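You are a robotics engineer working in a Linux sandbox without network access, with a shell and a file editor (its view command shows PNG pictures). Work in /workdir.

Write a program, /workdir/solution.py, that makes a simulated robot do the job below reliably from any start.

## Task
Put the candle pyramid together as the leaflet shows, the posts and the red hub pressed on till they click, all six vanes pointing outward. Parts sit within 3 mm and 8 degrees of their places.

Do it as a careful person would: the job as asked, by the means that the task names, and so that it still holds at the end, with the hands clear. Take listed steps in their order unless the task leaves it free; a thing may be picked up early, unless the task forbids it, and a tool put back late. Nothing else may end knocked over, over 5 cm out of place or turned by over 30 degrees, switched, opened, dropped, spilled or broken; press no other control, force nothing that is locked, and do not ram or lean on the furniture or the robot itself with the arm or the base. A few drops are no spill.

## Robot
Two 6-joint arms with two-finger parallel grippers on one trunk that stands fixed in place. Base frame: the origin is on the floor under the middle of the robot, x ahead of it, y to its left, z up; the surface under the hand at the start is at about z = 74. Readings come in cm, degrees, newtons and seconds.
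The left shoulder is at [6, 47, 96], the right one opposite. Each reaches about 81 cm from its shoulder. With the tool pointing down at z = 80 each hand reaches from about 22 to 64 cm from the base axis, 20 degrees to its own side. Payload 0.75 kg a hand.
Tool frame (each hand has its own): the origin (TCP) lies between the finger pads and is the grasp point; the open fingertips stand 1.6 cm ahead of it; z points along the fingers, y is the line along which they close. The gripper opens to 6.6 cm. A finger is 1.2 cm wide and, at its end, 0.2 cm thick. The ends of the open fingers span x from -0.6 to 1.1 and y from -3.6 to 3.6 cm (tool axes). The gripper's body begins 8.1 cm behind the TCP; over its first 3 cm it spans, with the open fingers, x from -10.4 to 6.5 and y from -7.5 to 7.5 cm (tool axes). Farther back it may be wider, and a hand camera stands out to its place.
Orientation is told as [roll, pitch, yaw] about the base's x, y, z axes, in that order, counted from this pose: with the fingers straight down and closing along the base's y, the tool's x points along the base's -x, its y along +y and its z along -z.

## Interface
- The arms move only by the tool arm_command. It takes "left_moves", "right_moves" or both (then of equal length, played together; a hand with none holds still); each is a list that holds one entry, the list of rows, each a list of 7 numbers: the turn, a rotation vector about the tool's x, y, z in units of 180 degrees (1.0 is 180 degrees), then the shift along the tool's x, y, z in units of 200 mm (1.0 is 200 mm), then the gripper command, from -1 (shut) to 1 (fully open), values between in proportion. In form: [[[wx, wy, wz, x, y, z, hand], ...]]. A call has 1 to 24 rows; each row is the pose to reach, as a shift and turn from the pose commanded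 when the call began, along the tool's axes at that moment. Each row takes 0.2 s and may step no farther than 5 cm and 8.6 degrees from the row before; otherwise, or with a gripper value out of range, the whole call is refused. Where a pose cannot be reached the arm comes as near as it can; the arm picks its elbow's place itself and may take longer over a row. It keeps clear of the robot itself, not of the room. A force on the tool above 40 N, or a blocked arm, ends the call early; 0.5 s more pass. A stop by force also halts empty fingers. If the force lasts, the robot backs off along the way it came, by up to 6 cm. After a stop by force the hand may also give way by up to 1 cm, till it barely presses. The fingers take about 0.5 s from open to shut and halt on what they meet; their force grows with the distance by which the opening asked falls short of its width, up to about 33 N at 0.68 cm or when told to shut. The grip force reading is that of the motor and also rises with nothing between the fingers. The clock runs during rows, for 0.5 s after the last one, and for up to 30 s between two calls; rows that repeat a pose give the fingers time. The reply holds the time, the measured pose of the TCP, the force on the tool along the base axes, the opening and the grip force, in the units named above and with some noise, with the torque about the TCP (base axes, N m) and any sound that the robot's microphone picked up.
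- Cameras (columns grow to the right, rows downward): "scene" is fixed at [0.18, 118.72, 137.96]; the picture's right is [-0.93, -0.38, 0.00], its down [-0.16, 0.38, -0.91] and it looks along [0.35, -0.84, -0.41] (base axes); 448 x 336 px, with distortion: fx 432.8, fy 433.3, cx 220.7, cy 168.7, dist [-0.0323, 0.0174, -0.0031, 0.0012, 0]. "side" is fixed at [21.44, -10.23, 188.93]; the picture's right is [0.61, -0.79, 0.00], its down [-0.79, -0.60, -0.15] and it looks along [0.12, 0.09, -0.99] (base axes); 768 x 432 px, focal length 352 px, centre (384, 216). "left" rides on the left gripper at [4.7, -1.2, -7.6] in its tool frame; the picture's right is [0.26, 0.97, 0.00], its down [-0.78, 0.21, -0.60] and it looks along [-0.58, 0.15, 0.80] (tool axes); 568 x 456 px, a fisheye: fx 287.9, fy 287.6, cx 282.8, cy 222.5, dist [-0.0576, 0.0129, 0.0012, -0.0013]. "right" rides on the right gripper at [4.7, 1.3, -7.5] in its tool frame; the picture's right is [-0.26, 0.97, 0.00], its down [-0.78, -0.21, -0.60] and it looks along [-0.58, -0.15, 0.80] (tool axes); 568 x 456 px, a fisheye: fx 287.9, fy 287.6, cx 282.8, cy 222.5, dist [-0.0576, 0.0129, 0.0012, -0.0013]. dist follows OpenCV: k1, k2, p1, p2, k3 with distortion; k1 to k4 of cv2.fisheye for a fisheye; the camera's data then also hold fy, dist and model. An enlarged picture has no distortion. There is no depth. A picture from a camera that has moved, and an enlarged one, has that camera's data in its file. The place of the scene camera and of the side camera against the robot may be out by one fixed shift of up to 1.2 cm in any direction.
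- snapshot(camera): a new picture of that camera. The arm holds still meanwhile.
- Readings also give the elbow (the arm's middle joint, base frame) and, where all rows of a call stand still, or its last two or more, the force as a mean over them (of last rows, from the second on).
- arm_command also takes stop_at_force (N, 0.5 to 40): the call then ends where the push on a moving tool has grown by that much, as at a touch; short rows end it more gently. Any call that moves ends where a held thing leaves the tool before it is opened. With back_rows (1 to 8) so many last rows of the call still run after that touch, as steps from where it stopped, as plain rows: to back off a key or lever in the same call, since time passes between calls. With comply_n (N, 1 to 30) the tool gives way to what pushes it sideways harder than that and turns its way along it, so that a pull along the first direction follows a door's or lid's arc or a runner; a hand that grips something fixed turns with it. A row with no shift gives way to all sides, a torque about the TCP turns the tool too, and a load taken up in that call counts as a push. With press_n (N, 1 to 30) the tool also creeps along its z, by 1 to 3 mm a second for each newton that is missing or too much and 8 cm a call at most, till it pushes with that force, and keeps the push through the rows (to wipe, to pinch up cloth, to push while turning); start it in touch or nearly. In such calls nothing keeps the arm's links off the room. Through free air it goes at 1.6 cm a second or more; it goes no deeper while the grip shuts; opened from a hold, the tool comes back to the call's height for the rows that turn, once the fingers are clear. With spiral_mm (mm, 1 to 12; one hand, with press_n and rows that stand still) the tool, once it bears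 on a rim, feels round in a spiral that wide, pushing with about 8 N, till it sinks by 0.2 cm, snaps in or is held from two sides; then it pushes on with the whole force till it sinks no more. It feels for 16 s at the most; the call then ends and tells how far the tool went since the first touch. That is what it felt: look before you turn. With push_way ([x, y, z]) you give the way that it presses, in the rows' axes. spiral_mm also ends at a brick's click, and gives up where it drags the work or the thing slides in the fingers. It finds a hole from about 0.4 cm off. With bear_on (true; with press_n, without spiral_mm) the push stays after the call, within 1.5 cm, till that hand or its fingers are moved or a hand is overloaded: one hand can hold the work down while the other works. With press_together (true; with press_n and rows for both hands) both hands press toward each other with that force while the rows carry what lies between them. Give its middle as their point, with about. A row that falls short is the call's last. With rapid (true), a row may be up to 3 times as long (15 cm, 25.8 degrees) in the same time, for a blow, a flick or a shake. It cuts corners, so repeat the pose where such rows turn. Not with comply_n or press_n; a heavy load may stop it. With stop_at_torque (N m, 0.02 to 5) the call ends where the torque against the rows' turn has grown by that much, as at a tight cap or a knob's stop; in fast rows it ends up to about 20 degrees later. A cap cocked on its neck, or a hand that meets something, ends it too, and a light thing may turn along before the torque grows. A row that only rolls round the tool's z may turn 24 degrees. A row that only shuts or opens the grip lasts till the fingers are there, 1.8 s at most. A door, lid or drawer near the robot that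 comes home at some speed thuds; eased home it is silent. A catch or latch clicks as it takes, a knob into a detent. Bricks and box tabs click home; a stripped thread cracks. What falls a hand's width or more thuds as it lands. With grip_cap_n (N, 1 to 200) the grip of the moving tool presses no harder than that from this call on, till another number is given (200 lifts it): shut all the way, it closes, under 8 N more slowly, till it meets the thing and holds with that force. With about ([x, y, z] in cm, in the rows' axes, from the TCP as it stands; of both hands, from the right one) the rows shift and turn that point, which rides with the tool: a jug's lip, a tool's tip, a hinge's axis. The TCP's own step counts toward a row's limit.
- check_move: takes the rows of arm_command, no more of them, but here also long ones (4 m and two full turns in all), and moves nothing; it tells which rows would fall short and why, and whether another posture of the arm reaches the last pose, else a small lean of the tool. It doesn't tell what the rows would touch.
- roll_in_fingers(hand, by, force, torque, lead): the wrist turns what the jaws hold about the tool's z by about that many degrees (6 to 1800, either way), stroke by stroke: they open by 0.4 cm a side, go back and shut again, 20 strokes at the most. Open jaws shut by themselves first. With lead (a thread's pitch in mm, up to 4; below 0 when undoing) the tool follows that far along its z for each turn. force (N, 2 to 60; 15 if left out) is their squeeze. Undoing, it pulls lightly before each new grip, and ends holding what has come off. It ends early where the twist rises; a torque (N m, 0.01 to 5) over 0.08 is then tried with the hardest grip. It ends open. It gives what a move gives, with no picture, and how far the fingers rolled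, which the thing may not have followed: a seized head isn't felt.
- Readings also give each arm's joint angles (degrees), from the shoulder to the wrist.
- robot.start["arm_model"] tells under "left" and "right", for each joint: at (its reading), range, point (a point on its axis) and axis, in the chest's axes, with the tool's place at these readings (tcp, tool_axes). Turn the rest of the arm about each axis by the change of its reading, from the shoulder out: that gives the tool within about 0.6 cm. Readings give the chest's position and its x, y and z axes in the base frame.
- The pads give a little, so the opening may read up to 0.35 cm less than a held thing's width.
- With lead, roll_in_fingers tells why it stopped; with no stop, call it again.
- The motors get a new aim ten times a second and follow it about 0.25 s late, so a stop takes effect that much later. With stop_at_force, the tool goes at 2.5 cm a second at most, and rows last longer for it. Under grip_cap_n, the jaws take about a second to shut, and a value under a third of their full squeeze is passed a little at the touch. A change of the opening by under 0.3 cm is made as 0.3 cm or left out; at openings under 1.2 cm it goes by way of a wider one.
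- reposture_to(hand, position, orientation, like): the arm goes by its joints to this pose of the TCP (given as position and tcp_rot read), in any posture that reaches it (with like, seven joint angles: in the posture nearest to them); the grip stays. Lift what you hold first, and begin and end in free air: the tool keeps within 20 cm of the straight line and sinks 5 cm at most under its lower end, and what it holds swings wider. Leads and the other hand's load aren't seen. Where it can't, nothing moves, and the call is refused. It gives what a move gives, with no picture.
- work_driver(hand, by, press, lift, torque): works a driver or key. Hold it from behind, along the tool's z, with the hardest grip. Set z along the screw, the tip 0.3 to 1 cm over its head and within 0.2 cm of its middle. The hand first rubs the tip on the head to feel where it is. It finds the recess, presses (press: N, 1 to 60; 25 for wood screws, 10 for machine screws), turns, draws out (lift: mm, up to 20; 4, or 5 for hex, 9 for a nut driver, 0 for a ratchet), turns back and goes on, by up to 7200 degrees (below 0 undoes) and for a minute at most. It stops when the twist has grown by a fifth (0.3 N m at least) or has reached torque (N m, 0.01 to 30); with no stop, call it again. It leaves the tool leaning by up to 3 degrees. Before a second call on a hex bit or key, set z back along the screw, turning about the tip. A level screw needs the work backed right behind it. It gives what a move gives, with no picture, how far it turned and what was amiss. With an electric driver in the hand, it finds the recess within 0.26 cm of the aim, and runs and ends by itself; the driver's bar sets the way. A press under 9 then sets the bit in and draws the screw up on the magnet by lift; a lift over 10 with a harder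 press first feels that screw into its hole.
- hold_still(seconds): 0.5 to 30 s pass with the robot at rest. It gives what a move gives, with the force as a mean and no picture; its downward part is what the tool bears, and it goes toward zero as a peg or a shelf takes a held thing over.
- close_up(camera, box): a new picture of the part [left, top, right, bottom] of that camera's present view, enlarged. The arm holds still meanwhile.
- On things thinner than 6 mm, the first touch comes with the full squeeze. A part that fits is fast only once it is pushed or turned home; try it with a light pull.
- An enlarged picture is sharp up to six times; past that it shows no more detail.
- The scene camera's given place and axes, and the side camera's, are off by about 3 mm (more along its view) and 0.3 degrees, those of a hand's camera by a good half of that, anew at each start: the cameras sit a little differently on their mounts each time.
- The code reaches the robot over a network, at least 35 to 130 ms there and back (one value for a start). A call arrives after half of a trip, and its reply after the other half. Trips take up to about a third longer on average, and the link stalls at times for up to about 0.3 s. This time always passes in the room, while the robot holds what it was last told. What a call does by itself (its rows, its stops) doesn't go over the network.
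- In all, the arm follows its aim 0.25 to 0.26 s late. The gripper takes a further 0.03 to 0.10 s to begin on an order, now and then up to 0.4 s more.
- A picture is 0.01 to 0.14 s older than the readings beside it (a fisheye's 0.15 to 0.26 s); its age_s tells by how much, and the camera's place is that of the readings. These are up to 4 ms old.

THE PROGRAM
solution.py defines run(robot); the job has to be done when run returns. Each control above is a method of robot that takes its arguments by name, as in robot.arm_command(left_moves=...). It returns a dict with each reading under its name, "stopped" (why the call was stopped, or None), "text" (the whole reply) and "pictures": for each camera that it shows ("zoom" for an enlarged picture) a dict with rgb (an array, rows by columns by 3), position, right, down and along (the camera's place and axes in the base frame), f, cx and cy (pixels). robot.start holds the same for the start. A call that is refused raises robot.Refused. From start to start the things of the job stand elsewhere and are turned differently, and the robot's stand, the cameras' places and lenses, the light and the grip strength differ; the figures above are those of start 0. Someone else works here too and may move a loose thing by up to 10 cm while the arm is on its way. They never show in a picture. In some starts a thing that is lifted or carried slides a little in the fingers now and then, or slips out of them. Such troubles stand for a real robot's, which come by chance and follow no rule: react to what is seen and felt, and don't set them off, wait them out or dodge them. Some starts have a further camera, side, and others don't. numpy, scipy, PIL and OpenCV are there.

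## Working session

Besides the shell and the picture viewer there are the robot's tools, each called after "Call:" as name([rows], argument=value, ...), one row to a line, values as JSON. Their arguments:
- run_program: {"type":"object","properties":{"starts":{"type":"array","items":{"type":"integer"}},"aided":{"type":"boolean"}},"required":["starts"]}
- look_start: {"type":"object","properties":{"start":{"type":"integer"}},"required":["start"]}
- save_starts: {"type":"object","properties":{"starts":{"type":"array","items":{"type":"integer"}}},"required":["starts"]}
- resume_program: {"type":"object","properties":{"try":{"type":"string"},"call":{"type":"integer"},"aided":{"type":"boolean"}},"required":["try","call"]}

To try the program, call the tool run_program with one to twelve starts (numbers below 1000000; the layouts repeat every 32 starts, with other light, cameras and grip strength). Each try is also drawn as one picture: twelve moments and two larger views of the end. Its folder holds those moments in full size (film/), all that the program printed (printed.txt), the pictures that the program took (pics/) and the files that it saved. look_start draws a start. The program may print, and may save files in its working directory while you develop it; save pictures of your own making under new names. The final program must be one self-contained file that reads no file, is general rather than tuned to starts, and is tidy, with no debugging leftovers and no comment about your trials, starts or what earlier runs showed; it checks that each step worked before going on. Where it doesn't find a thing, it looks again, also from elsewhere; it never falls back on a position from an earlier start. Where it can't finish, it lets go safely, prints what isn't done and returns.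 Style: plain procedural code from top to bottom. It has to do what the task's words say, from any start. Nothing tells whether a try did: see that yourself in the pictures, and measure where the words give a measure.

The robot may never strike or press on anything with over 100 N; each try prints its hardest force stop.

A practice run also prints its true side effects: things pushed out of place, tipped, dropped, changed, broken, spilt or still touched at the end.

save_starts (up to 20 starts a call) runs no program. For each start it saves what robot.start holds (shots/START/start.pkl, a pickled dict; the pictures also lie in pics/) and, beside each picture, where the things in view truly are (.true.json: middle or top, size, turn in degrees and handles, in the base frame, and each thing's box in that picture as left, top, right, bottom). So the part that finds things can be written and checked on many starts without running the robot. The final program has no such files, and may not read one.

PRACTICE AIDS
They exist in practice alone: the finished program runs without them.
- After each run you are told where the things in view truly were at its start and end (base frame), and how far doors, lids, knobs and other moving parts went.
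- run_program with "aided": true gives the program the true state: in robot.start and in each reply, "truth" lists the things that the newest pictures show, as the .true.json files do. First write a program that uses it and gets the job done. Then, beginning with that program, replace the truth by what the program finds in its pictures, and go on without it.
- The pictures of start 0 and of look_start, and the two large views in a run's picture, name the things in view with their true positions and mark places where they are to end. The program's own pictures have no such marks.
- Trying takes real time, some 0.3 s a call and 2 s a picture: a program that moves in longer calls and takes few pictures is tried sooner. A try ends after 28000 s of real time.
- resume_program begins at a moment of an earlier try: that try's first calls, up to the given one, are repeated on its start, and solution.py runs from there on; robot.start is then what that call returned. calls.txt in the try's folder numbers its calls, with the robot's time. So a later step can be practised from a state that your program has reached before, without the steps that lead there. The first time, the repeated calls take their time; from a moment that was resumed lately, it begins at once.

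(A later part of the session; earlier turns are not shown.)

```bash
cd /workdir && cat src/b_shape.py src/c_fit.py
```

```text
# ------------------------------------------------------------------ shapes
# A shape holds sample points on its edges, on the flanks of its turned pieces (whose outline
# depends on the eye), and convex pieces that hide what lies behind them.

SPACING = 0.22
SIDES = 12


def piece(corners):
    """The planes of a convex piece, filled up to a fixed number."""
    planes = np.unique(ConvexHull(corners).equations.round(4), axis=0)
    return np.vstack([planes, np.tile(planes[0], (SIDES + 4 - len(planes), 1))])


def edge_rows(points, tangents, first, second, paint, sharp):
    """Rows of point, tangent, the normals of both faces, paint and whether it shows as a crease."""
    columns = [np.broadcast_to(a, points.shape) for a in (points, tangents, first, second)]
    return np.hstack(columns + [np.tile([PAINTS.index(paint), sharp], (len(points), 1))])


def circle(radius, z, first, second, paint, sharp, spacing=SPACING):
    """A circular edge; the normals are given by their radial and axial parts."""
    count = int(np.clip(6.3 * round(radius, 1) / spacing, 16, 150))
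    a = (np.arange(count) + 0.5) * 2 * np.pi / count
    out = np.stack([np.cos(a), np.sin(a), 0 * a], 1)
    normals = [out * n[0] + EZ * n[1] for n in (first, second)]
    return edge_rows(out * radius + EZ * z, np.cross(EZ, out), *normals, paint, sharp)


def shape(edges=(), flanks=(), pieces=(), corners=()):
    return Record(edges=np.vstack([np.zeros((0, 14)), *edges]), flanks=np.vstack([np.zeros((0, 9)), *flanks]),
                  pieces=np.array(pieces).reshape(-1, SIDES + 4, 4), corners=list(corners))


def turned(profile, paint, creases=()):
    """A body turned about z; the profile lists (radius, z) from the bottom up."""
    profile = np.array(profile, float)
    steps = np.diff(profile, axis=0)
    normals = unit(np.stack([steps[:, 1], -steps[:, 0]], 1))
    edges, flanks, corners = [], [], []
    for k, (radius, z) in enumerate(profile):
        if 0 < k < len(steps) and radius > 0.03 and np.linalg.det(steps[k - 1:k + 1]) > 0:
            edges.append(circle(radius, z, normals[k - 1], normals[k], paint, k in creases))
    for (r0, z0), (r1, z1) in zip(profile, profile[1:]):
        if z1 - z0 > 0.01:
            count = max(1, round(np.hypot(r1 - r0, z1 - z0) / SPACING))
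            for s in (np.arange(count) + 0.5) / count:
                flanks.append([0, 0, z0 + s * (z1 - z0), 0, 0, 1, r0 + s * (r1 - r0), (r1 - r0) / (z1 - z0),
                               PAINTS.index(paint)])
            corners.append(np.array([polar(max(r, 0.02), a, z) for r, z in ((r0, z0), (r1, z1))
                                     for a in np.arange(SIDES) * 360 / SIDES]))
    return shape(edges, flanks, [piece(c) for c in corners], corners)


def line(a, b, first, second, paint, sharp, inset=0.0):
    count = max(1, round(norm(b - a) / SPACING * 1.5))
    s = inset + (np.arange(count) + 0.5) / count * (norm(b - a) - 2 * inset)
    return edge_rows(a + s[:, None] * unit(b - a), unit(b - a), first, second, paint, sharp)


def block(corners, paint, inset=0.0):
    """The convex body of the corners."""
    corners = np.array(corners, float)
    hull, edges = ConvexHull(corners), []
    for k, (face, neighbours) in enumerate(zip(hull.simplices, hull.neighbors)):
        for other in neighbours[neighbours > k]:
            if angle(hull.equations[k, :3], hull.equations[other, :3]) > 3:
                a, b = corners[np.intersect1d(face, hull.simplices[other])]
                edges.append(line(a, b, hull.equations[k, :3], hull.equations[other, :3], paint, False, inset))
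    return shape(edges, [], [piece(corners * 0.97 + corners.mean(0) * 0.03)], [corners])


def slab(rim, z0, z1, paint, inset=0.0):
    return block([(x, y, z) for z in (z0, z1) for x, y in rim], paint, inset)


def oblong(dx, dy):
    return [(dx / 2, -dy / 2), (dx / 2, dy / 2), (-dx / 2, dy / 2), (-dx / 2, -dy / 2)]


def round_hole(radius, z):
    return shape([circle(radius, z + 0.01, (0, 1), (1, 0), "hole", 2, 0.1)])


def square_hole(width, z):
    rim = np.array([[x, y, z + 0.01] for x, y in oblong(width, width)])
    return shape([line(rim[k - 1], rim[k], EZ, unit(np.cross(rim[k] - rim[k - 1], EZ)), "hole", 2, 0.06)
                  for k in range(4)])


def placed(S, T):
    R = T[:3, :3]
    edges, flanks = S.edges.copy(), S.flanks.copy()
    edges[:, :12] = (edges[:, :12].reshape(-1, 3) @ R.T).reshape(-1, 12)
    flanks[:, :6] = (flanks[:, :6].reshape(-1, 3) @ R.T).reshape(-1, 6)
    edges[:, :3] += T[:3, 3]
    flanks[:, :3] += T[:3, 3]
    return Record(edges=edges, flanks=flanks, pieces=S.pieces @ inv(T), corners=[apply(T, c) for c in S.corners])


def joined(*shapes):
    return shape([s.edges for s in shapes], [s.flanks for s in shapes], np.concatenate([s.pieces for s in shapes]),
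                 [c for s in shapes for c in s.corners])


def around(S, radius, count, first=0.0):
    return joined(*[placed(S, spin((first + 360 * k / count) * EZ) @ frame(radius * EX)) for k in range(count)])


def hidden(points, eye, pieces):
    """Which points have a piece between them and the eye."""
    if not len(pieces) or not len(points):
        return np.zeros(len(points), bool)
    planes = pieces.astype(np.float32)
    at_eye = planes[..., :3] @ eye.astype(np.float32) + planes[..., 3]
    rays = (points - eye).astype(np.float32)
    slope = (rays @ planes[..., :3].reshape(-1, 3).T).reshape(len(points), *at_eye.shape)
    slope[slope == 0] = 1e-9
    t = -at_eye / slope
    enter = np.where(slope < 0, t, 0).max(2)
    leave = np.where(slope > 0, t, 1).min(2)
    return (enter < np.minimum(leave, 1 - 0.03 / norm(rays, axis=1, keepdims=True))).any(1)


def outline(S, eye):
    """The edges that may show from the eye: points, tangents, outward ways, paints, kinds.

    Kind 0 has the paint on its inner side alone, 1 is a crease, 2 the rim of a hole."""
    P, D, A, B = (S.edges[:, k:k + 3] for k in (0, 3, 6, 9))
    sight = unit(eye - P)
    a, b = (A * sight).sum(1), (B * sight).sum(1)
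    rim = S.edges[:, 13] == 2
    border = (a * b < 0) & ~rim
    crease = (np.minimum(a, b) > 0.25) & (S.edges[:, 13] == 1)
    show = border | crease | (rim & (a > 0.15))
    rows = [np.hstack([P, D, np.where(rim[:, None], B, A + B), S.edges[:, 12:13],
                       (crease + 2 * rim)[:, None]])[show]]
    C, Z, radius, slope = S.flanks[:, :3], S.flanks[:, 3:6], S.flanks[:, 6:7], S.flanks[:, 7:8]
    height = ((eye - C) * Z).sum(1, keepdims=True)
    across = eye - C - height * Z
    cos = (radius + slope * height) / np.maximum(norm(across, axis=1, keepdims=True), 1e-6)
    for sign in (1, -1):
        out = cos * unit(across) + sign * np.sqrt(np.maximum(1 - cos ** 2, 0)) * np.cross(Z, unit(across))
        rows.append(np.hstack([C + radius * out, unit(Z + slope * out), out - slope * Z, S.flanks[:, 8:],
                               0 * cos])[abs(cos[:, 0]) < 0.98])
    return np.vstack(rows)


# ------------------------------------------------------- fitting to pictures

def view_of(picture, pose):
    rgb = picture["rgb"].astype(np.float32)
    return Record(pose=pose, f=picture["f"], centre=np.array([picture["cx"], picture["cy"]]),
                  size=np.array(rgb.shape[1::-1]), rgb=cv2.GaussianBlur(rgb, (0, 0), 0.8),
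                  blind=np.zeros(rgb.shape[:2], np.uint8), maps={})


def project(view, points):
    local = (points - view.pose[:3, 3]) @ view.pose[:3, :3]
    return view.f * local[..., :2] / np.maximum(local[..., 2:], 0.5) + view.centre


def rays(view, pixels):
    flat = (np.asarray(pixels, float) - view.centre) / view.f
    return unit(np.concatenate([flat, np.ones(flat.shape[:-1] + (1,))], -1) @ view.pose[:3, :3].T)


def on_level(view, pixels, z):
    way = rays(view, pixels)
    return view.pose[:3, 3] + way * (z - view.pose[2, 3]) / np.minimum(way[..., 2:], -0.05)


def in_sight(view, pixels, margin=4):
    inside = np.all((pixels > margin) & (pixels < view.size - 1 - margin), -1)
    spots = np.clip(pixels, 0, view.size - 1).astype(int)
    return inside & (view.blind[spots[..., 1], spots[..., 0]] == 0)


def paint_map(view, paint):
    """The likeness to a paint at half size."""
    if "tones" not in view.maps:
        view.maps["tones"] = tones(cv2.resize(view.rgb, None, fx=0.5, fy=0.5, interpolation=cv2.INTER_AREA))
    if paint not in view.maps:
        view.maps[paint] = likeness(view.maps["tones"], PAINT_TABLE[PAINTS.index(paint)])
    return view.maps[paint]


def seen_edges(view, S, T, others=(), most=700):
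    """The edge samples of a shape that show in a view, in the shape's frame and in pixels."""
    eye = apply(inv(T), view.pose[:3, 3])
    rows = outline(S, eye)
    index = np.arange(len(rows))
    index = index[in_sight(view, project(view, apply(T, rows[:, :3])))]
    index = index[np.linspace(0, len(index) - 1, min(most, len(index))).astype(int)]
    index = index[~hidden(rows[index, :3] + 0.02 * rows[index, 6:9], eye, S.pieces)]
    if len(others):
        index = index[~hidden(apply(T, rows[index, :3]), view.pose[:3, 3], others)]
    rows = rows[index]
    pixels = project(view, apply(T, rows[:, :3]))
    along, out = (project(view, apply(T, rows[:, :3] + 0.01 * rows[:, k:k + 3])) - pixels for k in (3, 6))
    normals = unit(along[:, ::-1] * [1, -1])
    normals *= np.where((normals * out).sum(1, keepdims=True) < 0, -1, 1)
    return Record(points=rows[:, :3], pixels=pixels, normals=normals, paints=rows[:, 9].astype(int),
                  kinds=rows[:, 10].astype(int), index=index)


def match_edges(view, E, reach):
    """For each sample the offset along its normal of the likeliest edge, and its strength."""
    offsets = np.arange(-reach - 4, reach + 5, dtype=np.float32)
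    spots = E.pixels[:, None] + offsets[:, None] * E.normals[:, None]
    along = E.normals[:, None, ::-1] * [1, -1]
    colour = sum(cv2.remap(view.rgb, (spots + k * along).astype(np.float32), None, cv2.INTER_LINEAR,
                           borderMode=cv2.BORDER_REPLICATE) for k in (-1.5, 0, 1.5)) / 3
    level = np.sqrt(colour + 8)
    step = norm(level[:, 2:] - level[:, :-2], axis=2)
    like = likeness(tones(colour), PAINT_TABLE[E.paints][:, None])
    inner, outer = like[:, 1:-7], like[:, 7:-1]
    rises = level[:, 6:-2].sum(2) > level[:, 2:-6].sum(2)
    kinds = E.kinds[:, None]
    fitting = np.where(kinds == 0, (0.1 + 0.9 * inner) * (1 - 0.6 * outer),
                       np.where(kinds == 1, 0.1 + 0.6 * np.minimum(inner, outer), rises * (0.4 + 0.6 * inner)))
    before, here, after = step[:, 2:-4], step[:, 3:-3], step[:, 4:-2]
    strength = fitting * here ** 2 / (here ** 2 + 0.3) * (here >= before) * (here > after)
    strength *= in_sight(view, spots[:, 4:-4], 2)
    best = np.argmax(strength * np.exp(-0.7 * (offsets[4:-4] / reach) ** 2), 1)
    pick = np.arange(len(best)), best
    bend = np.minimum(before[pick] - 2 * here[pick] + after[pick], -1e-6)
    return offsets[4:-4][best] + np.clip(0.5 * (before[pick] - after[pick]) / bend, -0.5, 0.5), strength[pick]


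def slide(view, S, T, reach, others=()):
    """T shifted across the line of sight, by up to reach, to where the paints fit best."""
    E = seen_edges(view, S, T, others)
    keep = E.kinds != 1
    if keep.sum() < 10:
        return T
    middle = apply(T, E.points.mean(0))
    depth = (middle - view.pose[:3, 3]) @ view.pose[:3, 2]
    span = int(min(reach * view.f / depth / 2, 140)) + 1
    total = np.zeros((2 * span + 1, 2 * span + 1), np.float32)
    for paint in np.unique(E.paints[keep]):
        chosen = keep & (E.paints == paint)
        image = cv2.GaussianBlur(paint_map(view, PAINTS[paint]), (0, 0), 1.2)
        image = cv2.copyMakeBorder(image, *[span + 4] * 4, cv2.BORDER_REPLICATE)
        for sign in (-1, 1):
            for u, v in (E.pixels[chosen] / 2 + 2 * sign * E.normals[chosen] + 4.25).astype(int):
                total -= sign * image[v:v + 2 * span + 1, u:u + 2 * span + 1]
    grid = np.arange(-span, span + 1) / span
    total *= 1 - 0.12 * (grid ** 2 + grid[:, None] ** 2)
    v, u = np.unravel_index(total.argmax(), total.shape)
    old = project(view, middle)
    R = align(rays(view, old), rays(view, old + 2 * np.array([u - span, v - span])))
    return shifted(T, R @ (middle - view.pose[:3, 3]) + view.pose[:3, 3] - middle)


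def pixel_jacobian(view, points, normals, pivot):
    """How far the points move along their normals for a twist (degrees, cm) about the pivot."""
    local = (points - view.pose[:3, 3]) @ view.pose[:3, :3]
    across = np.hstack([normals, -(normals * local[:, :2]).sum(1, keepdims=True) / local[:, 2:]])
    way = view.f / local[:, 2:] * across @ view.pose[:3, :3].T
    return np.hstack([np.radians(np.cross(points - pivot, way)), way])


def fit(views, S, T, slack, expected=None, pivot=ORIGIN, reaches=(12, 8, 5, 3, 2), others=(), axes=np.eye(3)):
    """Fits a shape's pose to the views.

    The pose may differ from the expected one by about slack: three turns about the pivot (a point
    of the shape) and three shifts, along the given axes."""
    expected = T if expected is None else expected
    weights = np.kron(np.eye(2), axes.T) / np.array(slack, float)[:, None]
    prior = weights.T @ weights
    result = Record(pose=T, score=0.0, count=0, info=np.zeros((6, 6)))
    for reach in reaches:
        matches = []
        for view in views:
            E = seen_edges(view, S, T, others)
            if len(E.points) >= 8:
                E.view, E.grain = view, max(1, view.f / norm(apply(T, pivot) - view.pose[:3, 3]) / 36)
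                offset, E.strength = match_edges(view, E, round(reach * E.grain))
                E.goal = E.pixels + offset[:, None] * E.normals
                matches.append(E)
        if not matches:
            return result
        strength = np.concatenate([E.strength for E in matches])
        for width in (0.8 * reach, 0.5 * reach, max(0.3 * reach, 0.8)):
            centre = apply(T, pivot)
            miss = np.concatenate([((E.goal - project(E.view, apply(T, E.points))) * E.normals).sum(1) / E.grain
                                   for E in matches])
            J = np.vstack([pixel_jacobian(E.view, apply(T, E.points), E.normals, centre) / E.grain for E in matches])
            weight = strength / (1 + (miss / width) ** 2) ** 2 / (4 * width ** 2)
            info = J.T @ (J * weight[:, None])
            off = np.r_[turn_of(expected[:3, :3] @ T[:3, :3].T), apply(expected, pivot) - centre]
            T = nudged(T, np.linalg.solve(info + prior, J.T @ (weight * miss) + prior @ off), centre)
        agree = np.minimum(1.6 * strength, 1) * np.exp(-(miss / 2.0) ** 2)
        result = Record(pose=T, score=agree.mean(), count=len(miss), info=info)
    return result
```

```bash
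cd /workdir && cat src/d_parts.py src/e_move.py
```

```text
# ------------------------------------------------------------------- the kit
# Each part's origin lies on the face with which it sits on the part below; z points up.

TABLE_HEIGHT, BASE_TOP = 74.0, 2.4
POST_HEIGHT, DISC_TOP, SHAFT_RING, HUB_TOP = 13.45, 1.6, 17.2, 1.4
PITCH = spin(31.5 * EX)


def pin(length):
    return [(0, -length), (0.15, -length), (0.3, 0.25 - length), (0.3, 0)]


def base_shape():
    cup = joined(turned([(1.65, 0), (1.65, 0.21), (1.065, 0.21), (1.065, 1.5), (0.7, 1.5)], "brass", (3,)),
                 round_hole(0.7, 1.5))
    disc = turned([(0, -1.82), (10.86, -1.82), (10.98, -1.7), (10.98, -0.12), (10.86, 0), (0, 0)], "brown")
    return joined(disc, around(round_hole(0.358, 0), 7.2, 3), around(cup, 8.8, 3, 60),
                  turned([(1.2, 0), (1.2, 0.4), (0, 0.4)], "brass"), round_hole(0.342, 0.4))


def turntable_shape():
    ring, top = SHAFT_RING, 18.3
    return joined(turned(pin(1.4) + [(1.38, 0), (1.38, 0.4)], "brass"),
                  turned([(1.38, 0.4), (4.9, 0.4), (5, 0.5), (5, 1.5), (4.9, DISC_TOP), (0, DISC_TOP)], "white"),
                  around(round_hole(0.33, DISC_TOP), 3.3, 3),
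                  turned([(0.79, DISC_TOP), (0.79, 4.55), (0.245, 4.55)], "wood", (1,)),
                  turned([(0.245, 4.55), (0.245, ring - 0.2)], "steel"),
                  turned([(0.245, ring - 0.2), (0.38, ring - 0.2), (0.38, ring), (0.245, ring)], "brass"),
                  turned([(0.245, ring), (0.245, top - 0.25), (0.13, top), (0, top)], "steel"))


def tree_shape():
    return joined(turned(pin(1.0) + [(0.75, 0), (0.75, 0.8)], "wood"),
                  turned([(0.75, 0.8), (1.34, 0.8), (1.34, 1.1), (0.93, 2.45), (1.14, 2.45), (1.14, 2.7), (0.7, 4.0),
                          (0.85, 4.0), (0.85, 4.2), (0.1, 5.8), (0, 5.8)], "green"))


def post_shape():
    top = POST_HEIGHT
    bands = [turned([(0.9, z), (0.91, z), (0.91, z + 0.23), (0.9, z + 0.23)], "red", (1, 2))
             for z in (0.85, top - 1.08)]
    return joined(turned(pin(1.33) + [(0.9, 0), (0.9, 0.85)], "wood"), *bands,
                  turned([(0.9, 1.08), (0.9, 1.85), (0.59, 2.5), (0.78, 3.63), (0.78, top - 3.63), (0.59, top - 2.5),
                          (0.9, top - 1.85), (0.9, top - 1.08)], "wood"),
                  turned([(0.9, top - 0.85), (0.9, top)] + [(r, top - z) for r, z in pin(1.35)[::-1]], "wood", (1,)))


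def crown_shape():
    rim = [(0, -1.33), (7.87, -1.11), (8.38, -0.6), (8.38, 0.6), (7.87, 1.11), (0, 1.33)]
    limb = joined(slab(rim, 0, 1.0, "brown"), placed(round_hole(0.34, 1.0), frame(7.2 * EX)))
    return joined(around(limb, 0, 3), turned([(1.25, 1.0), (1.25, 2.6), (0, 2.6)], "brown", (1,)), round_hole(0.52, 2.6))


def hub_shape():
    return joined(turned([(0, 0), (4.18, 0), (4.3, 0.12), (4.3, 1.28), (4.18, HUB_TOP), (0, HUB_TOP)], "red", (3,)),
                  around(square_hole(0.71, HUB_TOP), 3.2, 6),
                  turned([(1.09, HUB_TOP), (1.09, 2.98), (0.35, 3.55), (0.65, 3.95), (0.08, 4.52), (0, 4.52)], "brass"))


def vane_shape():
    half = [(1.2, 0.69), (7.64, 2.12), (8.16, 1.9), (8.38, 1.39)]
    blade = slab([(x, -y) for x, y in half] + half[::-1], -0.1, 0.1, "wood")
    stem = placed(turned([(0.32, 0.57), (0.32, 1.83), (0, 1.83)], "wood"), spin(90 * EY))
    return joined(slab(oblong(0.66, 0.66), -1.2, 0, "wood", 0.05), slab(oblong(1.13, 1.13), 0, 1.96, "wood", 0.12),
                  placed(joined(blade, stem), frame(1.18 * EZ) @ PITCH))


def candle_shape():
    return turned([(0, 0), (0.58, 0), (0.675, 0.1), (0.675, 5.9), (0.15, 6.6), (0, 6.6)], "red")


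def finger_tips(opening):
    """The front ends of both fingers, as the hand's own camera sees them."""
    ends = []
    for sign in (1, -1):
        tip = [(x, sign * (opening / 2 + y), 1.61) for x in (-0.23, 0.78) for y in (0.05, 0.2)]
        end = block(tip + [(x, sign * (opening / 2 + y), -3) for x in (-1.95, 1.71) for y in (0.55, 2.25)], "black")
        end.edges = end.edges[end.edges[:, 2] > -2.6]
        ends.append(end)
    return joined(*ends)


SHAPES = {"base": base_shape(), "turntable": turntable_shape(), "tree": tree_shape(), "post": post_shape(),
          "crown": crown_shape(), "hub": hub_shape(), "vane": vane_shape(), "candle": candle_shape()}
MIDDLES = {"base": ORIGIN, "turntable": 3 * EZ, "tree": 2.4 * EZ, "post": 6.7 * EZ, "crown": EZ, "hub": EZ,
           "vane": np.array([3.0, 0, 1.1]), "candle": 3.2 * EZ}


# ------------------------------------------------------------- moving an arm

FULL_OPENING = 6.6
SAG = np.array([0.0, 0.14, 0.16, 0.3, 0.3, 0.0])
BAND = np.array([0.33, 0.7, 0.55, 0.22, 0.2, 0.33])
CREEP = np.array([0.1, 0.05, 0.18, 0.35, 0.3, 0.2])
SCATTER = np.array([0.06, 0.1, 0.15, 0.12, 0.14, 0.14])


def new_arm(robot, side):
    arm = Record(robot=robot, side=side, shoulder=np.array(robot.start["arm_model"][side]["point"][1])
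                 + robot.start["chest position"], lens=robot.start["pictures"][side], offsets=np.zeros(6),
                 signs=np.array([-1, 1, 1, -1, 1, -1]) if side == "left" else np.ones(6),
                 habits=[], aim=None, span=FULL_OPENING, load=None)
    take_reading(arm, robot.start)
    arm.given_mount = inv(arm.read) @ camera_pose(arm.lens)
    arm.mount = arm.given_mount
    return arm


def camera_pose(picture):
    u, _, v = np.linalg.svd(np.stack([picture["right"], picture["down"], picture["along"]], 1))
    return frame(picture["position"], u @ v)


def corrected(arm, T, q, offsets):
    """Where the tool truly is when it reads T at the joint angles q."""
    return links(arm.shoulder, q + offsets)[2] @ inv(links(arm.shoulder, q)[2]) @ T


def take_reading(arm, reply):
    side = arm.side
    R = Rotation.from_euler("xyz", reply[side + "_tcp_rot"], degrees=True).as_matrix() @ DOWN
    arm.read = frame(reply[side + "_position"], R)
    arm.joints = np.delete(reply[side + "_joint angles"], 2) * arm.signs
    arm.pose = corrected(arm, arm.read, arm.joints, arm.offsets)
    arm.q = nearest_posture(arm, arm.pose, arm.joints + arm.offsets)
    if arm.q is None or abs(arm.q - arm.joints - arm.offsets).max() > 1:
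        arm.q = arm.joints + arm.offsets
    arm.opening, arm.force = reply[side + "_opening"], np.array(reply[side + "_force"])
    arm.reply = reply


def nearest_posture(arm, T, like):
    reaching = [q for q in postures(arm.shoulder, T) if np.isfinite(q[0])]
    return min(reaching, key=lambda q: abs(q - like).max(), default=None)


def torques(arm, q, point, force):
    """The joint torques (N m) of a force at a point of the hand."""
    return np.degrees(force @ jacobian(arm, q, point)[:3]) / 100


def sag(arm, q):
    """How far the arm's weight turns each joint past its command."""
    elbow, wrist, T, _ = links(arm.shoulder, q)
    weight = torques(arm, q, apply(T, [-1, 0, -12]), -9 * EZ)
    weight[:3] += torques(arm, q, (elbow + wrist) / 2, -7 * EZ)[:3]
    weight[:2] += torques(arm, q, (arm.shoulder + elbow) / 2, -8 * EZ)[:2]
    return SAG * weight


def settled(q, target, band):
    """Where joints with friction come to rest."""
    q = np.clip(q, target - band, target + band)
    return q + CREEP * (target - q)


def frictions(arm, q, count=30):
    """Likely values of each joint's further sag and dead band near a posture, from the latest moves."""
    draws = np.random.default_rng(0).normal(size=(2, 1500, 1))
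    extra, band = 0.35 * draws[0] * np.ones(6), BAND * np.exp(0.25 * draws[1])
    doubt = np.zeros_like(extra)
    for age, (before, target, after) in enumerate(arm.habits[:-15:-1]):
        spread_ = SCATTER ** 2 * (1 + 0.35 * age) + (0.012 * norm(after - q)) ** 2
        doubt += 2.5 * np.log1p((settled(before, target + extra, band) - after) ** 2 / spread_ / 4)
    shares = np.cumsum(np.exp(doubt.min(0) - doubt), 0)
    picks = np.stack([np.searchsorted(s, (np.arange(count) + 0.5) / count * s[-1]) for s in shares.T], 1)
    return np.take_along_axis(extra, picks, 0), np.take_along_axis(band, picks, 0)


def note_habit(arm, before):
    arm.habits.append((before, arm.aim + arm.offsets + sag(arm, arm.q), arm.q))


def grip_value(span):
    return float(np.clip(2 * span / FULL_OPENING - 1, -1, 1))


def anchor(arm, q=None):
    """Gives the arm a command in absolute terms, so that the commanded pose is known."""
    q = arm.q if q is None else q
    arm.aim = q - arm.offsets - sag(arm, q)
    T = links(arm.shoulder, arm.aim)[2]
    angles = Rotation.from_matrix(T[:3, :3] @ DOWN).as_euler("xyz", degrees=True)
    reply = arm.robot.reposture_to(hand=arm.side, position=T[:3, 3].tolist(), orientation=angles.tolist(),
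                                   like=np.insert(arm.aim * arm.signs, 2, 0.0).tolist())
    take_reading(arm, reply)
    if reply["stopped"]:
        arm.aim = None


def send(arm, aims, span=None, **options):
    """Plays commanded joint angles, one row each. Returns why it stopped, or None."""
    arm.span = arm.span if span is None else span
    while aims:
        back, rows = inv(links(arm.shoulder, arm.aim)[2]), []
        for aim in aims[:24]:
            step = back @ links(arm.shoulder, aim)[2]
            row = np.r_[turn_of(step) / 180, step[:3, 3] / 20]
            if rows and norm(row[:3] - rows[-1][:3]) * 180 > 8.5:
                break
            rows.append([*row.tolist(), grip_value(arm.span)])
        reply = arm.robot.arm_command(**{arm.side + "_moves": [rows]}, **options)
        take_reading(arm, reply)
        arm.aim, aims = aims[len(rows) - 1], aims[len(rows):]
        if reply["stopped"]:
            arm.aim = None
            return reply["stopped"]
    return None


def spread(arm, aims, pace):
    """The commands with rows put in between, so that no row goes farther than the pace."""
    rows, last = [], arm.aim
    for aim in aims:
        shares = np.linspace(0, 1, int(abs(aim - last).max() / 3) + 2)
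        poses = [links(arm.shoulder, last + share * (aim - last))[2] for share in shares]
        lengths = np.cumsum([0] + [max(norm(B[:3, 3] - A[:3, 3]) / pace, norm(turn_of(inv(A) @ B)) / 7.6,
                                       abs(aim - last).max() * shares[1] / 10, 1e-9)
                                   for A, B in zip(poses, poses[1:])])
        marks = np.linspace(0, lengths[-1], int(lengths[-1]) + 2)[1:]
        rows += [last + share * (aim - last) for share in np.interp(marks, lengths, shares)]
        last = aim
    return rows


def follow(arm, path, pace=3.5, rest=2, span=None, free=True, **options):
    """Moves through true joint angles, allowing for sag and friction."""
    if arm.aim is None:
        anchor(arm)
    extra, band = (values.mean(0) for values in frictions(arm, path[-1]))
    drag, aims = band * (1 - CREEP), []
    pull = np.clip((arm.aim + arm.offsets + sag(arm, arm.q) + extra - arm.q) / drag, -1, 1)
    before = arm.q
    for last, q in zip([arm.q, *path], path):
        before = np.where((q - last) * pull < 0, last, before)
        pull = np.where(abs(q - last) > 0.04, np.sign(q - last), pull)
        aims.append(q - arm.offsets - sag(arm, q) - extra + pull * drag)
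    rows = spread(arm, aims, pace)
    stop = send(arm, rows + rows[-1:] * rest, span, **options)
    if stop or abs(arm.q - path[-1]).max() > 6:
        arm.aim = None
        return stop or "fell short"
    if free and rest:
        note_habit(arm, before)
    return None


def jacobian(arm, q, point):
    """The shift of a point of the hand and the hand's turn for a degree of each joint."""
    elbow, wrist, _, axes = links(arm.shoulder, q)
    levers = point - np.array([arm.shoulder, arm.shoulder, elbow, wrist, wrist, wrist])
    return np.vstack([np.radians(np.cross(axes, levers)).T, axes.T])


def steer(arm, point, shift, free=True, weights=(1, 1, 0.4)):
    """Shifts a point of the hand by a few millimetres, with the command that friction likeliest turns into that."""
    if arm.aim is None:
        anchor(arm)
    extra, band = frictions(arm, arm.q)
    commanded, before = links(arm.shoulder, arm.aim)[2], arm.q
    rates, effect = inv(jacobian(arm, arm.aim, commanded[:3, 3]))[:, :3], jacobian(arm, before, point)[:3]
    target, step = arm.aim + arm.offsets + sag(arm, before) + extra, np.array(shift, float)
    for width in (0.6, 0.25, 0.1, 0.04):
        steps = step + np.vstack([ORIGIN, np.random.default_rng(1).normal(0, width, (250, 3))])
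        miss = (settled(before, target + (steps @ rates.T)[:, None], band) - before) @ effect.T - shift
        step = steps[np.argmin(((miss * weights) ** 2).sum(2).mean(1) + 0.004 * (steps ** 2).sum(1))]
    aim = nearest_posture(arm, shifted(commanded, step), arm.aim)
    stop = "out of reach" if aim is None else send(arm, [aim] * 3)
    if free and not stop:
        note_habit(arm, before)
    return stop


def straight_path(arm, start, T, step=1.5):
    """Joint angles along the straight way from the posture start to T, or None."""
    A = links(arm.shoulder, start)[2]
    count = int(max(norm(T[:3, 3] - A[:3, 3]) / step, norm(turn_of(inv(A) @ T)) / (3 * step))) + 1
    path = [start]
    for k in range(count):
        q = nearest_posture(arm, between(A, T, (k + 1) / count), path[-1])
        if q is None or abs(q - path[-1]).max() > 40:
            return None
        path.append(q)
    return path[1:]


def set_fingers(arm, span, rows=3, **options):
    if arm.aim is None:
        anchor(arm)
    return send(arm, [arm.aim] * rows, span, **options)


# --------------------------------------------------------------- taking pictures

def fisheye_pixels(lens, local):
    off = np.hypot(local[:, 0], local[:, 1])
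    theta = np.arctan2(off, local[:, 2])
    bent = theta * (1 + sum(k * theta ** (2 * n + 2) for n, k in enumerate(lens["dist"])))
    return local[:, :2] * (bent / np.maximum(off, 1e-9))[:, None] * [lens["f"], lens["fy"]] + [lens["cx"], lens["cy"]]


def look(arm, points=None, margin=18):
    """An enlarged picture from the hand's camera that takes in the points."""
    size = np.array(arm.lens["rgb"].shape[1::-1])
    middle, half = np.array([size[0] / 2, 160]), 150
    if points is not None:
        pixels = fisheye_pixels(arm.lens, apply(inv(arm.pose @ arm.mount), np.atleast_2d(points)))
        low, high = (np.clip(p, [70, 0], size - [70, 60]) for p in (pixels.min(0) - margin, pixels.max(0) + margin))
        middle, half = (low + high) / 2, np.clip((high - low).max() / 2, 40, 165)
    middle = np.clip(middle, half, size - half)
    box = np.r_[middle - half, middle + half].round().astype(int)
    picture = arm.robot.close_up(camera=arm.side, box=box.tolist())["pictures"]["zoom"]
    view = view_of(picture, np.eye(4))
    view.arm, view.joints, view.opening = arm, arm.joints, arm.opening
    view.read = camera_pose(picture) @ inv(arm.given_mount)
    locate(view)
    return view


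def locate(view):
    view.tool = corrected(view.arm, view.read, view.joints, view.arm.offsets)
    view.pose = view.tool @ view.arm.mount
```

```bash
cd /workdir && cat src/f_calib.py src/g_room.py src/h_plan.py src/i_see.py src/j_act.py
```

```text
# ---------------------------------------------------------------- calibration

def calibrate(world):
    """Finds the joints' offsets, the cameras' seats and the base's place from all sightings of the base."""
    arms = list(world.arms.values())

    def unpack(x):
        mounts = [nudged(a.given_mount, x[12 * k + 6:12 * k + 12], a.given_mount[:3, 3]) for k, a in enumerate(arms)]
        return [x[0:6], x[12:18]], mounts, frame(x[24:27], turn(x[27] * EZ))

    def misses(x, sightings):
        offsets, mounts, base = unpack(x)
        rows = []
        for s in sightings:
            k = arms.index(s.arm)
            T = links(s.arm.shoulder, s.joints + offsets[k])[2] @ s.tail @ mounts[k] @ s.base
            rows.append(s.weight @ np.r_[turn_of(base @ inv(T)), base[:3, 3] - T[:3, 3]])
        return np.array(rows)

    spread_of = np.r_[np.tile([1.5, 0.4, 0.5, 3, 3, 4, 0.2, 0.2, 0.2, 0.15, 0.15, 0.15], 2), 50, 50, 0.3, 100]
    usual = np.r_[np.zeros(24), world.base[:2, 3], TABLE_HEIGHT + BASE_TOP, bearing_of(world.base[:3, 0])]
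    x = np.r_[world.tuning, world.base[:3, 3], usual[27]]
    for _ in range(3):
        miss = misses(x, world.sightings)
        J = np.stack([(misses(x + 0.01 * e, world.sightings) - miss) / 0.01 for e in np.eye(28)], -1)
        trust = 1 / (1 + (miss ** 2).sum(1) / max(30, 4 * np.median((miss ** 2).sum(1))))
        H = np.einsum("s,sik,sil->kl", trust, J, J) + np.diag(spread_of ** -2.0)
        x = x - np.linalg.solve(H, np.einsum("s,sik,si->k", trust, J, miss) + (x - usual) / spread_of ** 2)
    world.tuning = x[:24]
    offsets, mounts, world.base = unpack(x)
    world.table = world.base[2, 3] - BASE_TOP
    for arm, offset, mount in zip(arms, offsets, mounts):
        arm.offsets, arm.mount = offset, mount
        take_reading(arm, arm.reply)
    return np.sqrt((misses(x, world.sightings) ** 2).mean(1))


def note_base(world, view, found):
    """Keeps a fit of the base for the calibration."""
    scatter = inv(found.info / 4 + 1e-6 * np.eye(6)) + np.diag([0.06, 0.06, 0.06, 0.02, 0.02, 0.02]) ** 2
    tail = inv(links(view.arm.shoulder, view.joints)[2]) @ view.read
    world.sightings.append(Record(arm=view.arm, joints=view.joints, tail=tail, base=inv(view.pose) @ found.pose,
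                                  weight=np.linalg.cholesky(inv(scatter)).T))


# --------------------------------------------------------- keeping clear of things

FAR = 2.5


def box_corners(xs, ys, zs):
    return np.array([(x, y, z) for x in xs for y in ys for z in zs], float)


def cloud_of(bodies, spacing):
    """Points on the faces of convex bodies."""
    points = []
    for corners in bodies:
        for a, b, c in corners[ConvexHull(corners).simplices]:
            count = int(1.5 * max(norm(b - a), norm(c - b), norm(a - c)) / spacing) + 1
            u, v = np.mgrid[:count + 1, :count + 1].reshape(2, -1) / count
            points.append((a + u[:, None] * (b - a) + v[:, None] * (c - a))[u + v < 1.001])
    points = np.vstack(points)
    return points[np.unique((points / spacing).round(), axis=0, return_index=True)[1]].astype(np.float32)


def solid(bodies, spacing):
    corners = np.vstack(bodies)
    return Record(planes=np.array([piece(c) for c in bodies], np.float32), corners=corners, low=corners.min(0),
                  high=corners.max(0), bodies=bodies, cloud=cloud_of(bodies, spacing))


def finger_corners(span):
    cuts = ((1.6, -0.5, 0.85, 0, 0.2), (-4.3, -2.7, 2.8, 0.3, 3.1), (-7, -2.7, 2.8, 0.3, 3.1))
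    finger = np.vstack([box_corners((x0, x1), (span / 2 + y0, span / 2 + y1), [z]) for z, x0, x1, y0, y1 in cuts])
    return [finger, finger * [1, -1, 1]]


@lru_cache(None)
def hand_solid(span):
    """The fingers as they are, and the rest of the hand with some room around it."""
    camera_box = np.vstack([box_corners([x], (-3, 3), zs) for x, zs in ((-11.2, (-9.1, -13.2)), (-6, (-10.8, -14.2)),
                                                                        (-3, (-10.8, -13.5)))])
    return solid(finger_corners(span) + [box_corners((-2.7, 2.7), (-7.9, 7.9), (-6.7, -10.6)),
                                         box_corners((2, 6.9), (-3.1, 3.1), (-6.6, -10.3)), camera_box,
                                         box_corners((-4.3, 3.6), (-3.4, 3.4), (-8.5, -24))], 1.0)


SOLIDS = {kind: solid(S.corners, 0.6 if kind == "base" else 0.35) for kind, S in SHAPES.items()}
STAND = cloud_of([box_corners((14, 18), (-58, 58), (74, 84))], 1.2)


def gap(body, T, cloud):
    """The distance from a solid at the pose T to the nearest point of the cloud, up to FAR."""
    local = (cloud - T[:3, 3].astype(np.float32)) @ T[:3, :3].astype(np.float32)
    local = local[((local > body.low - FAR) & (local < body.high + FAR)).all(1)]
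    if not len(local):
        return FAR
    planes = body.planes.transpose(1, 0, 2)
    return min(FAR, (planes[..., :3] @ local.T + planes[..., 3:]).max(0).min())


def pose_of(part):
    if part.holder:
        return part.holder.pose @ part.grip
    return pose_of(part.parent) @ part.seat if part.parent else part.pose


def limb_points(arm, q):
    """Points along the middle of the upper arm and the forearm."""
    elbow, wrist = links(arm.shoulder, q)[:2]
    return np.vstack([np.linspace(arm.shoulder, elbow, 9), np.linspace(elbow, wrist, 9)])


def room_for(world, arm, without=()):
    """What an arm has to keep clear of."""
    clouds = [STAND, world.fixtures] + [apply(pose_of(part), SOLIDS[part.kind].cloud) for part in world.parts
                                        if part.holder is not arm and not any(part is p for p in without)]
    other = other_arm(world, arm)
    clouds.append(apply(other.pose, hand_solid(round(other.opening, 1)).cloud))
    clouds += [limb_points(other, other.q) + 4 * way for way in np.vstack([np.eye(3), -np.eye(3)])]
    return Record(cloud=np.vstack(clouds).astype(np.float32), table=world.table)


def other_arm(world, arm):
    return world.arms["left" if arm.side == "right" else "right"]


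def body_gap(room, body, T):
    return min(gap(body, T, room.cloud), (body.corners @ T[2, :3]).min() + T[2, 3] - room.table)


def arm_gap(room, arm, q, span, load=None):
    """How far the forearm, the hand and what it holds stay from everything else."""
    elbow, wrist, T, _ = links(arm.shoulder, q)
    least = body_gap(room, hand_solid(round(span, 1)), T)
    if load and least > 0:
        least = min(least, body_gap(room, SOLIDS[load.kind], T @ load.grip))
    if least > 0:
        way, off = unit(elbow - wrist).astype(np.float32), room.cloud - wrist.astype(np.float32)
        along = off @ way
        near = np.einsum("ij,ij->i", off, off) - along ** 2 + (along - np.clip(along, 0, FOREARM)) ** 2
        least = min(least, np.sqrt(max(near.min(), 0)) - 4.5)
    return least


def travel(arm, q0, q1):
    """About how far any point of the hand goes between two postures."""
    return norm((q1 - q0) * [1.0, 1.0, 0.8, 0.35, 0.38, 0.25])


def route(world, arm, goal, span, margin):
    """Postures that lead clear of everything to the goal, or None."""
    room = room_for(world, arm)
    ends = [arm.q, goal]
    end_gaps = [arm_gap(room, arm, q, span, arm.load) for q in ends]

    def free(q):
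        wanted = min([margin] + [g - 0.15 + margin ** 2 / 20 * travel(arm, q, end) for g, end in zip(end_gaps, ends)])
        return arm_gap(room, arm, q, span, arm.load) >= wanted

    def passable(q0, q1):
        shares = np.linspace(0, 1, int(travel(arm, q0, q1) / 1.5) + 3)[1:-1]
        return all(free(q0 + share * (q1 - q0)) for share in world.chance.permutation(shares))

    nodes, lengths = list(ends), {}
    for batch in range(4):
        for end in ends:
            T = links(arm.shoulder, end)[2]
            for up, back in ((4, 0), (9, 0), (16, 3), (24, 6), (0, 5), (3, 10), (10, 12)):
                shift = up * EZ - back * T[:3, 2] + world.chance.normal(0, 2 * batch, 3)
                q = nearest_posture(arm, shifted(T, shift) @ spin(world.chance.normal(0, 8 * batch, 3)), end)
                if q is not None and free(q):
                    nodes.append(q)
        while True:
            table = [[lengths.get((min(i, k), max(i, k)), travel(arm, a, b) + 6) for k, b in enumerate(nodes)]
                     for i, a in enumerate(nodes)]
            total, before = dijkstra(table, indices=0, return_predecessors=True)
            if not np.isfinite(total[1]):
                break
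            chain = [1]
            while chain[0]:
                chain.insert(0, before[chain[0]])
            legs = [leg for leg in map(tuple, np.sort([chain[:-1], chain[1:]], 0).T) if leg not in lengths]
            for i, k in legs:
                lengths[i, k] = table[i][k] if passable(nodes[i], nodes[k]) else np.inf
                if np.isinf(lengths[i, k]):
                    break
            else:
                return [nodes[k] for k in chain[1:]]
    return None


# ------------------------------------------------------------ choosing grasps

def pinches(point, closing, toward, leans, width, cost=0.0, depth=0.0, final=True):
    """Grasps on a point that lies depth ahead of the TCP, leaning about the closing line."""
    grasps = []
    for lean in leans:
        z = turn(lean * np.asarray(closing)) @ toward
        for y in (closing, -closing):
            x = np.cross(y, z)
            T = frame(point - depth * z - 0.1 * x, np.stack([x, y, z], 1))
            grasps.append(Record(pose=T, width=width, cost=cost + 0.8 * (x[2] > 0.2), final=final))
    return grasps


def upright_pinches(spots, leans):
    return [g for height, width, cost, depth in spots for g in pinches(height * EZ, EY, -EZ, leans, width, cost, depth)]


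def vane_pinches():
    normal, across = PITCH[:3, 2], PITCH[:3, 1]
    grasps = pinches(1.05 * EZ, EY, -EZ, range(-60, 61, 15), 1.2, 0, 0.8)
    grasps += pinches(-0.65 * EZ, EX, EZ, range(-135, 136, 15), 0.66, 0.5, 1.3, False)
    grasps += pinches(0.38 * EZ, EZ, EX, range(-150, 151, 15), 3.2, 1.0, 1.3, False)
    for along, out in ((4.5, 0.4), (6.8, 1.0)):
        for sign in (1, -1):
            point = along * EX + 1.18 * EZ - sign * out * across
            grasps += pinches(point, normal, sign * across, sign * np.arange(-45, 91, 15), 0.25, 0.3, 0.6, False)
    return grasps


LEANS = (0, 15, 25, 35, 45, 55, 65, 75, 85, 95, 110, 130, 150, 180)
GRASPS = {
    "turntable": upright_pinches([(13.5, 0.5, 0, 0), (10, 0.5, 0.2, 0), (3.6, 1.6, 1, 0.8)], LEANS),
    "tree": upright_pinches([(2.7, 2.3, 0, 0), (2.7, 2.3, 0.6, 0.9), (4.1, 1.7, 1, 0.7)], LEANS),
    "post": upright_pinches([(9.3, 1.6, 0, 0), (6.5, 1.6, 0, 0), (12.4, 1.8, 0.6, 0), (4.3, 1.6, 0.5, 0),
                             (9.3, 1.6, 1, 1.0), (4.3, 1.6, 1.2, 1.0), (12.4, 1.8, 1.4, 0.9)], LEANS),
    "crown": [g for along in (3.3, 5) for g in pinches(along * EX + 0.55 * EZ, EY, -EZ, range(-180, 180, 10), 2.4, 0, 1.3)],
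    "hub": upright_pinches([(2.35, 2.2, 0, 0.9)], LEANS[:7]),
    "vane": vane_pinches(),
    "candle": upright_pinches([(4.6, 1.35, 0, 0), (4.8, 1.35, 0.7, 1.1), (1.3, 1.35, 1.2, 1.1)], LEANS),
}
SPINS = {"turntable": 15, "tree": 15, "post": 15, "crown": 120, "hub": 15, "vane": 360, "candle": 10}
HOVER = {"turntable": 2.4, "tree": 2.0, "post": 2.4, "crown": 6.3, "hub": 2.2, "vane": 2.2, "candle": 2.5}
BACK = 5.0


def spins(kind):
    return np.array([spin(a * EZ) for a in range(0, 360, SPINS[kind])])


def open_span(width, room=2.0):
    return min(width + room, FULL_OPENING)


def backed(T, distance):
    return shifted(T, -distance * T[:3, 2])


def stance_cost(room, arm, q, span, rise):
    """What it costs in nearness to things to come in along the fingers to q, and to rise from there."""
    T, cost = links(arm.shoulder, q)[2], 0.0
    for pose, wanted in ((T, 0.7), (backed(T, BACK / 2), 1.2), (backed(T, BACK), 1.8), (shifted(T, rise * EZ), 1.2)):
        near = nearest_posture(arm, pose, q)
        if near is None or abs(near - q).max() > 45 or abs(near[4]) < 8 or near[2] < 18:
            return np.inf
        least = arm_gap(room, arm, near, span)
        if least < 0.03:
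            return np.inf
        cost += 1.5 * max(1 - least / wanted, 0) ** 2
    return cost


def best_stance(room, arm, poses, span, rise, limit=np.inf):
    """The cheapest of the tool poses, with its posture and cost."""
    q, strain = easiest_postures(arm.shoulder, poses)
    best = Record(cost=np.inf)
    for k in np.argsort(strain):
        if strain[k] >= min(best.cost, limit):
            break
        cost = strain[k] + stance_cost(room, arm, q[k], span, rise)
        if cost < best.cost:
            best = Record(cost=cost, pose=poses[k], q=q[k], index=k)
    return best


for kind, grasps in GRASPS.items():
    grasps[:] = [g for g in grasps if all(
        gap(hand_solid(round(open_span(g.width, 1.2), 1)), backed(g.pose, back), SOLIDS[kind].cloud) > 0.1
        for back in (0, 1.5, 3))]


# ------------------------------------------------------- seeing known parts

def blockers(world, views, part):
    """The pieces of the hands and of other things that may hide the part from the views."""
    things = [(hand_solid(round(arm.opening, 1)), arm.pose, 2 if any(v.arm is arm for v in views) else None)
              for arm in world.arms.values()]
    things += [(SOLIDS[p.kind], pose_of(p), None) for p in world.parts if p is not part]
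    target, pieces = apply(pose_of(part), SOLIDS[part.kind].corners), [np.zeros((0, SIDES + 4, 4))]
    for body, T, count in things:
        for view in views:
            box, pixels = project(view, target), project(view, apply(T, body.corners))
            if np.all(pixels.max(0) > box.min(0) - 20) and np.all(pixels.min(0) < box.max(0) + 20):
                pieces.append(body.planes[:count] @ inv(T))
                break
    return np.concatenate(pieces)


def look_at(arm, *parts):
    return look(arm, np.vstack([apply(pose_of(p), SOLIDS[p.kind].corners) for p in parts]), 25)


def refit(world, views, part, slack, search=0.0, axes=np.eye(3)):
    """Fits a part near its believed pose; with search, also where its colours show up to that far off."""
    S, T, others = SHAPES[part.kind], pose_of(part), blockers(world, views, part)
    best = fit(views, S, T, slack, T, MIDDLES[part.kind], (18, 12, 8, 5, 3, 2), others, axes)
    if search:
        start = slide(views[0], S, T, search, others)
        if norm(apply(start, MIDDLES[part.kind]) - apply(best.pose, MIDDLES[part.kind])) > 0.1:
            found = fit(views, S, start, slack, start, MIDDLES[part.kind], (18, 12, 8, 5, 3, 2), others, axes)
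            best = found if found.score > best.score + 0.02 else best
    return best


# ------------------------------------------------------------- getting around

SIGHT = unit([-0.26, 0, 0.96])
VIEW_TURNS = np.array([tool_turn(tilt, heading) for tilt in (-10, 5, 20, 35, 50, 62, 74) for heading in range(-180, 180, 12)])


def go(world, arm, goal, span=None):
    """Takes the arm round everything to a posture. Where the wrist is straight, it goes by its joints."""
    span = arm.span if span is None else span
    width = arm.opening if arm.load else max(span, arm.opening)
    path = next(filter(None, (route(world, arm, goal, width, margin) for margin in (2.0, 1.3, 0.7))), None)
    if path is None:
        return False
    pending = []
    for a, b in zip([arm.q, *path], path):
        steps = np.linspace(a, b, 60)
        straight = np.flatnonzero(abs(steps[:, 4]) < 8)
        if len(straight):
            entry, way_out = steps[max(straight[0] - 1, 0)], steps[min(straight[-1] + 1, 59)]
            if straight[0] and follow(arm, pending + [entry], rest=0, span=span):
                return False
            for q in np.linspace(entry, way_out, int(travel(arm, entry, way_out) / 15) + 2)[1:]:
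                anchor(arm, q)
            pending = []
        pending.append(b)
    return not follow(arm, pending, span=span)


def glide(arm, T, pace=1.5, **options):
    """Moves the tool straight to T."""
    path = straight_path(arm, arm.q, T)
    return "out of reach" if path is None else follow(arm, path, pace, **options)


def park(world, arm):
    T = frame([28, 1.05 * arm.shoulder[1], 107], tool_turn(0, 0))
    goal = easiest_postures(arm.shoulder, T)[0]
    return travel(arm, arm.q, goal) < 3 or go(world, arm, goal)


def viewpoint(world, arm, points, distances=(15, 20, 27), unlike=(), shown=()):
    """A posture from which the arm's camera sees the points, from another side than the given ways."""
    focus, room = points.mean(0), room_for(world, arm)
    sights = np.tile(VIEW_TURNS @ SIGHT, (len(distances), 1))
    eyes = focus - sights * np.repeat(distances, len(VIEW_TURNS))[:, None]
    poses = np.tile(np.eye(4), (len(eyes), 1, 1))
    poses[:, :3, :3] = np.tile(VIEW_TURNS, (len(distances), 1, 1))
    poses[:, :3, 3] = eyes - poses[:, :3, :3] @ arm.mount[:3, 3]
    q, costs = easiest_postures(arm.shoulder, poses)
    costs = 0.5 * costs + norm(eyes - focus, axis=1) / 8 + 2 * sights[:, 2] ** 4
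    costs += np.nan_to_num(norm(q - arm.q, axis=1)) / 200 + sum(3 * (sights @ unit(way)) ** 2 for way in unlike)
    other = other_arm(world, arm)
    pieces = np.concatenate([hand_solid(round(other.opening, 1)).planes @ inv(other.pose)]
                            + [SOLIDS[p.kind].planes @ inv(pose_of(p)) for p in world.parts if p not in shown])
    best, goal = np.inf, None
    for k in np.argsort(costs):
        if costs[k] >= best:
            break
        cost = costs[k] + 6 * hidden(points, eyes[k], pieces).mean()
        if cost < best and arm_gap(room, arm, q[k], FULL_OPENING, arm.load) > 2.2:
            best, goal = cost, q[k]
    return goal
```

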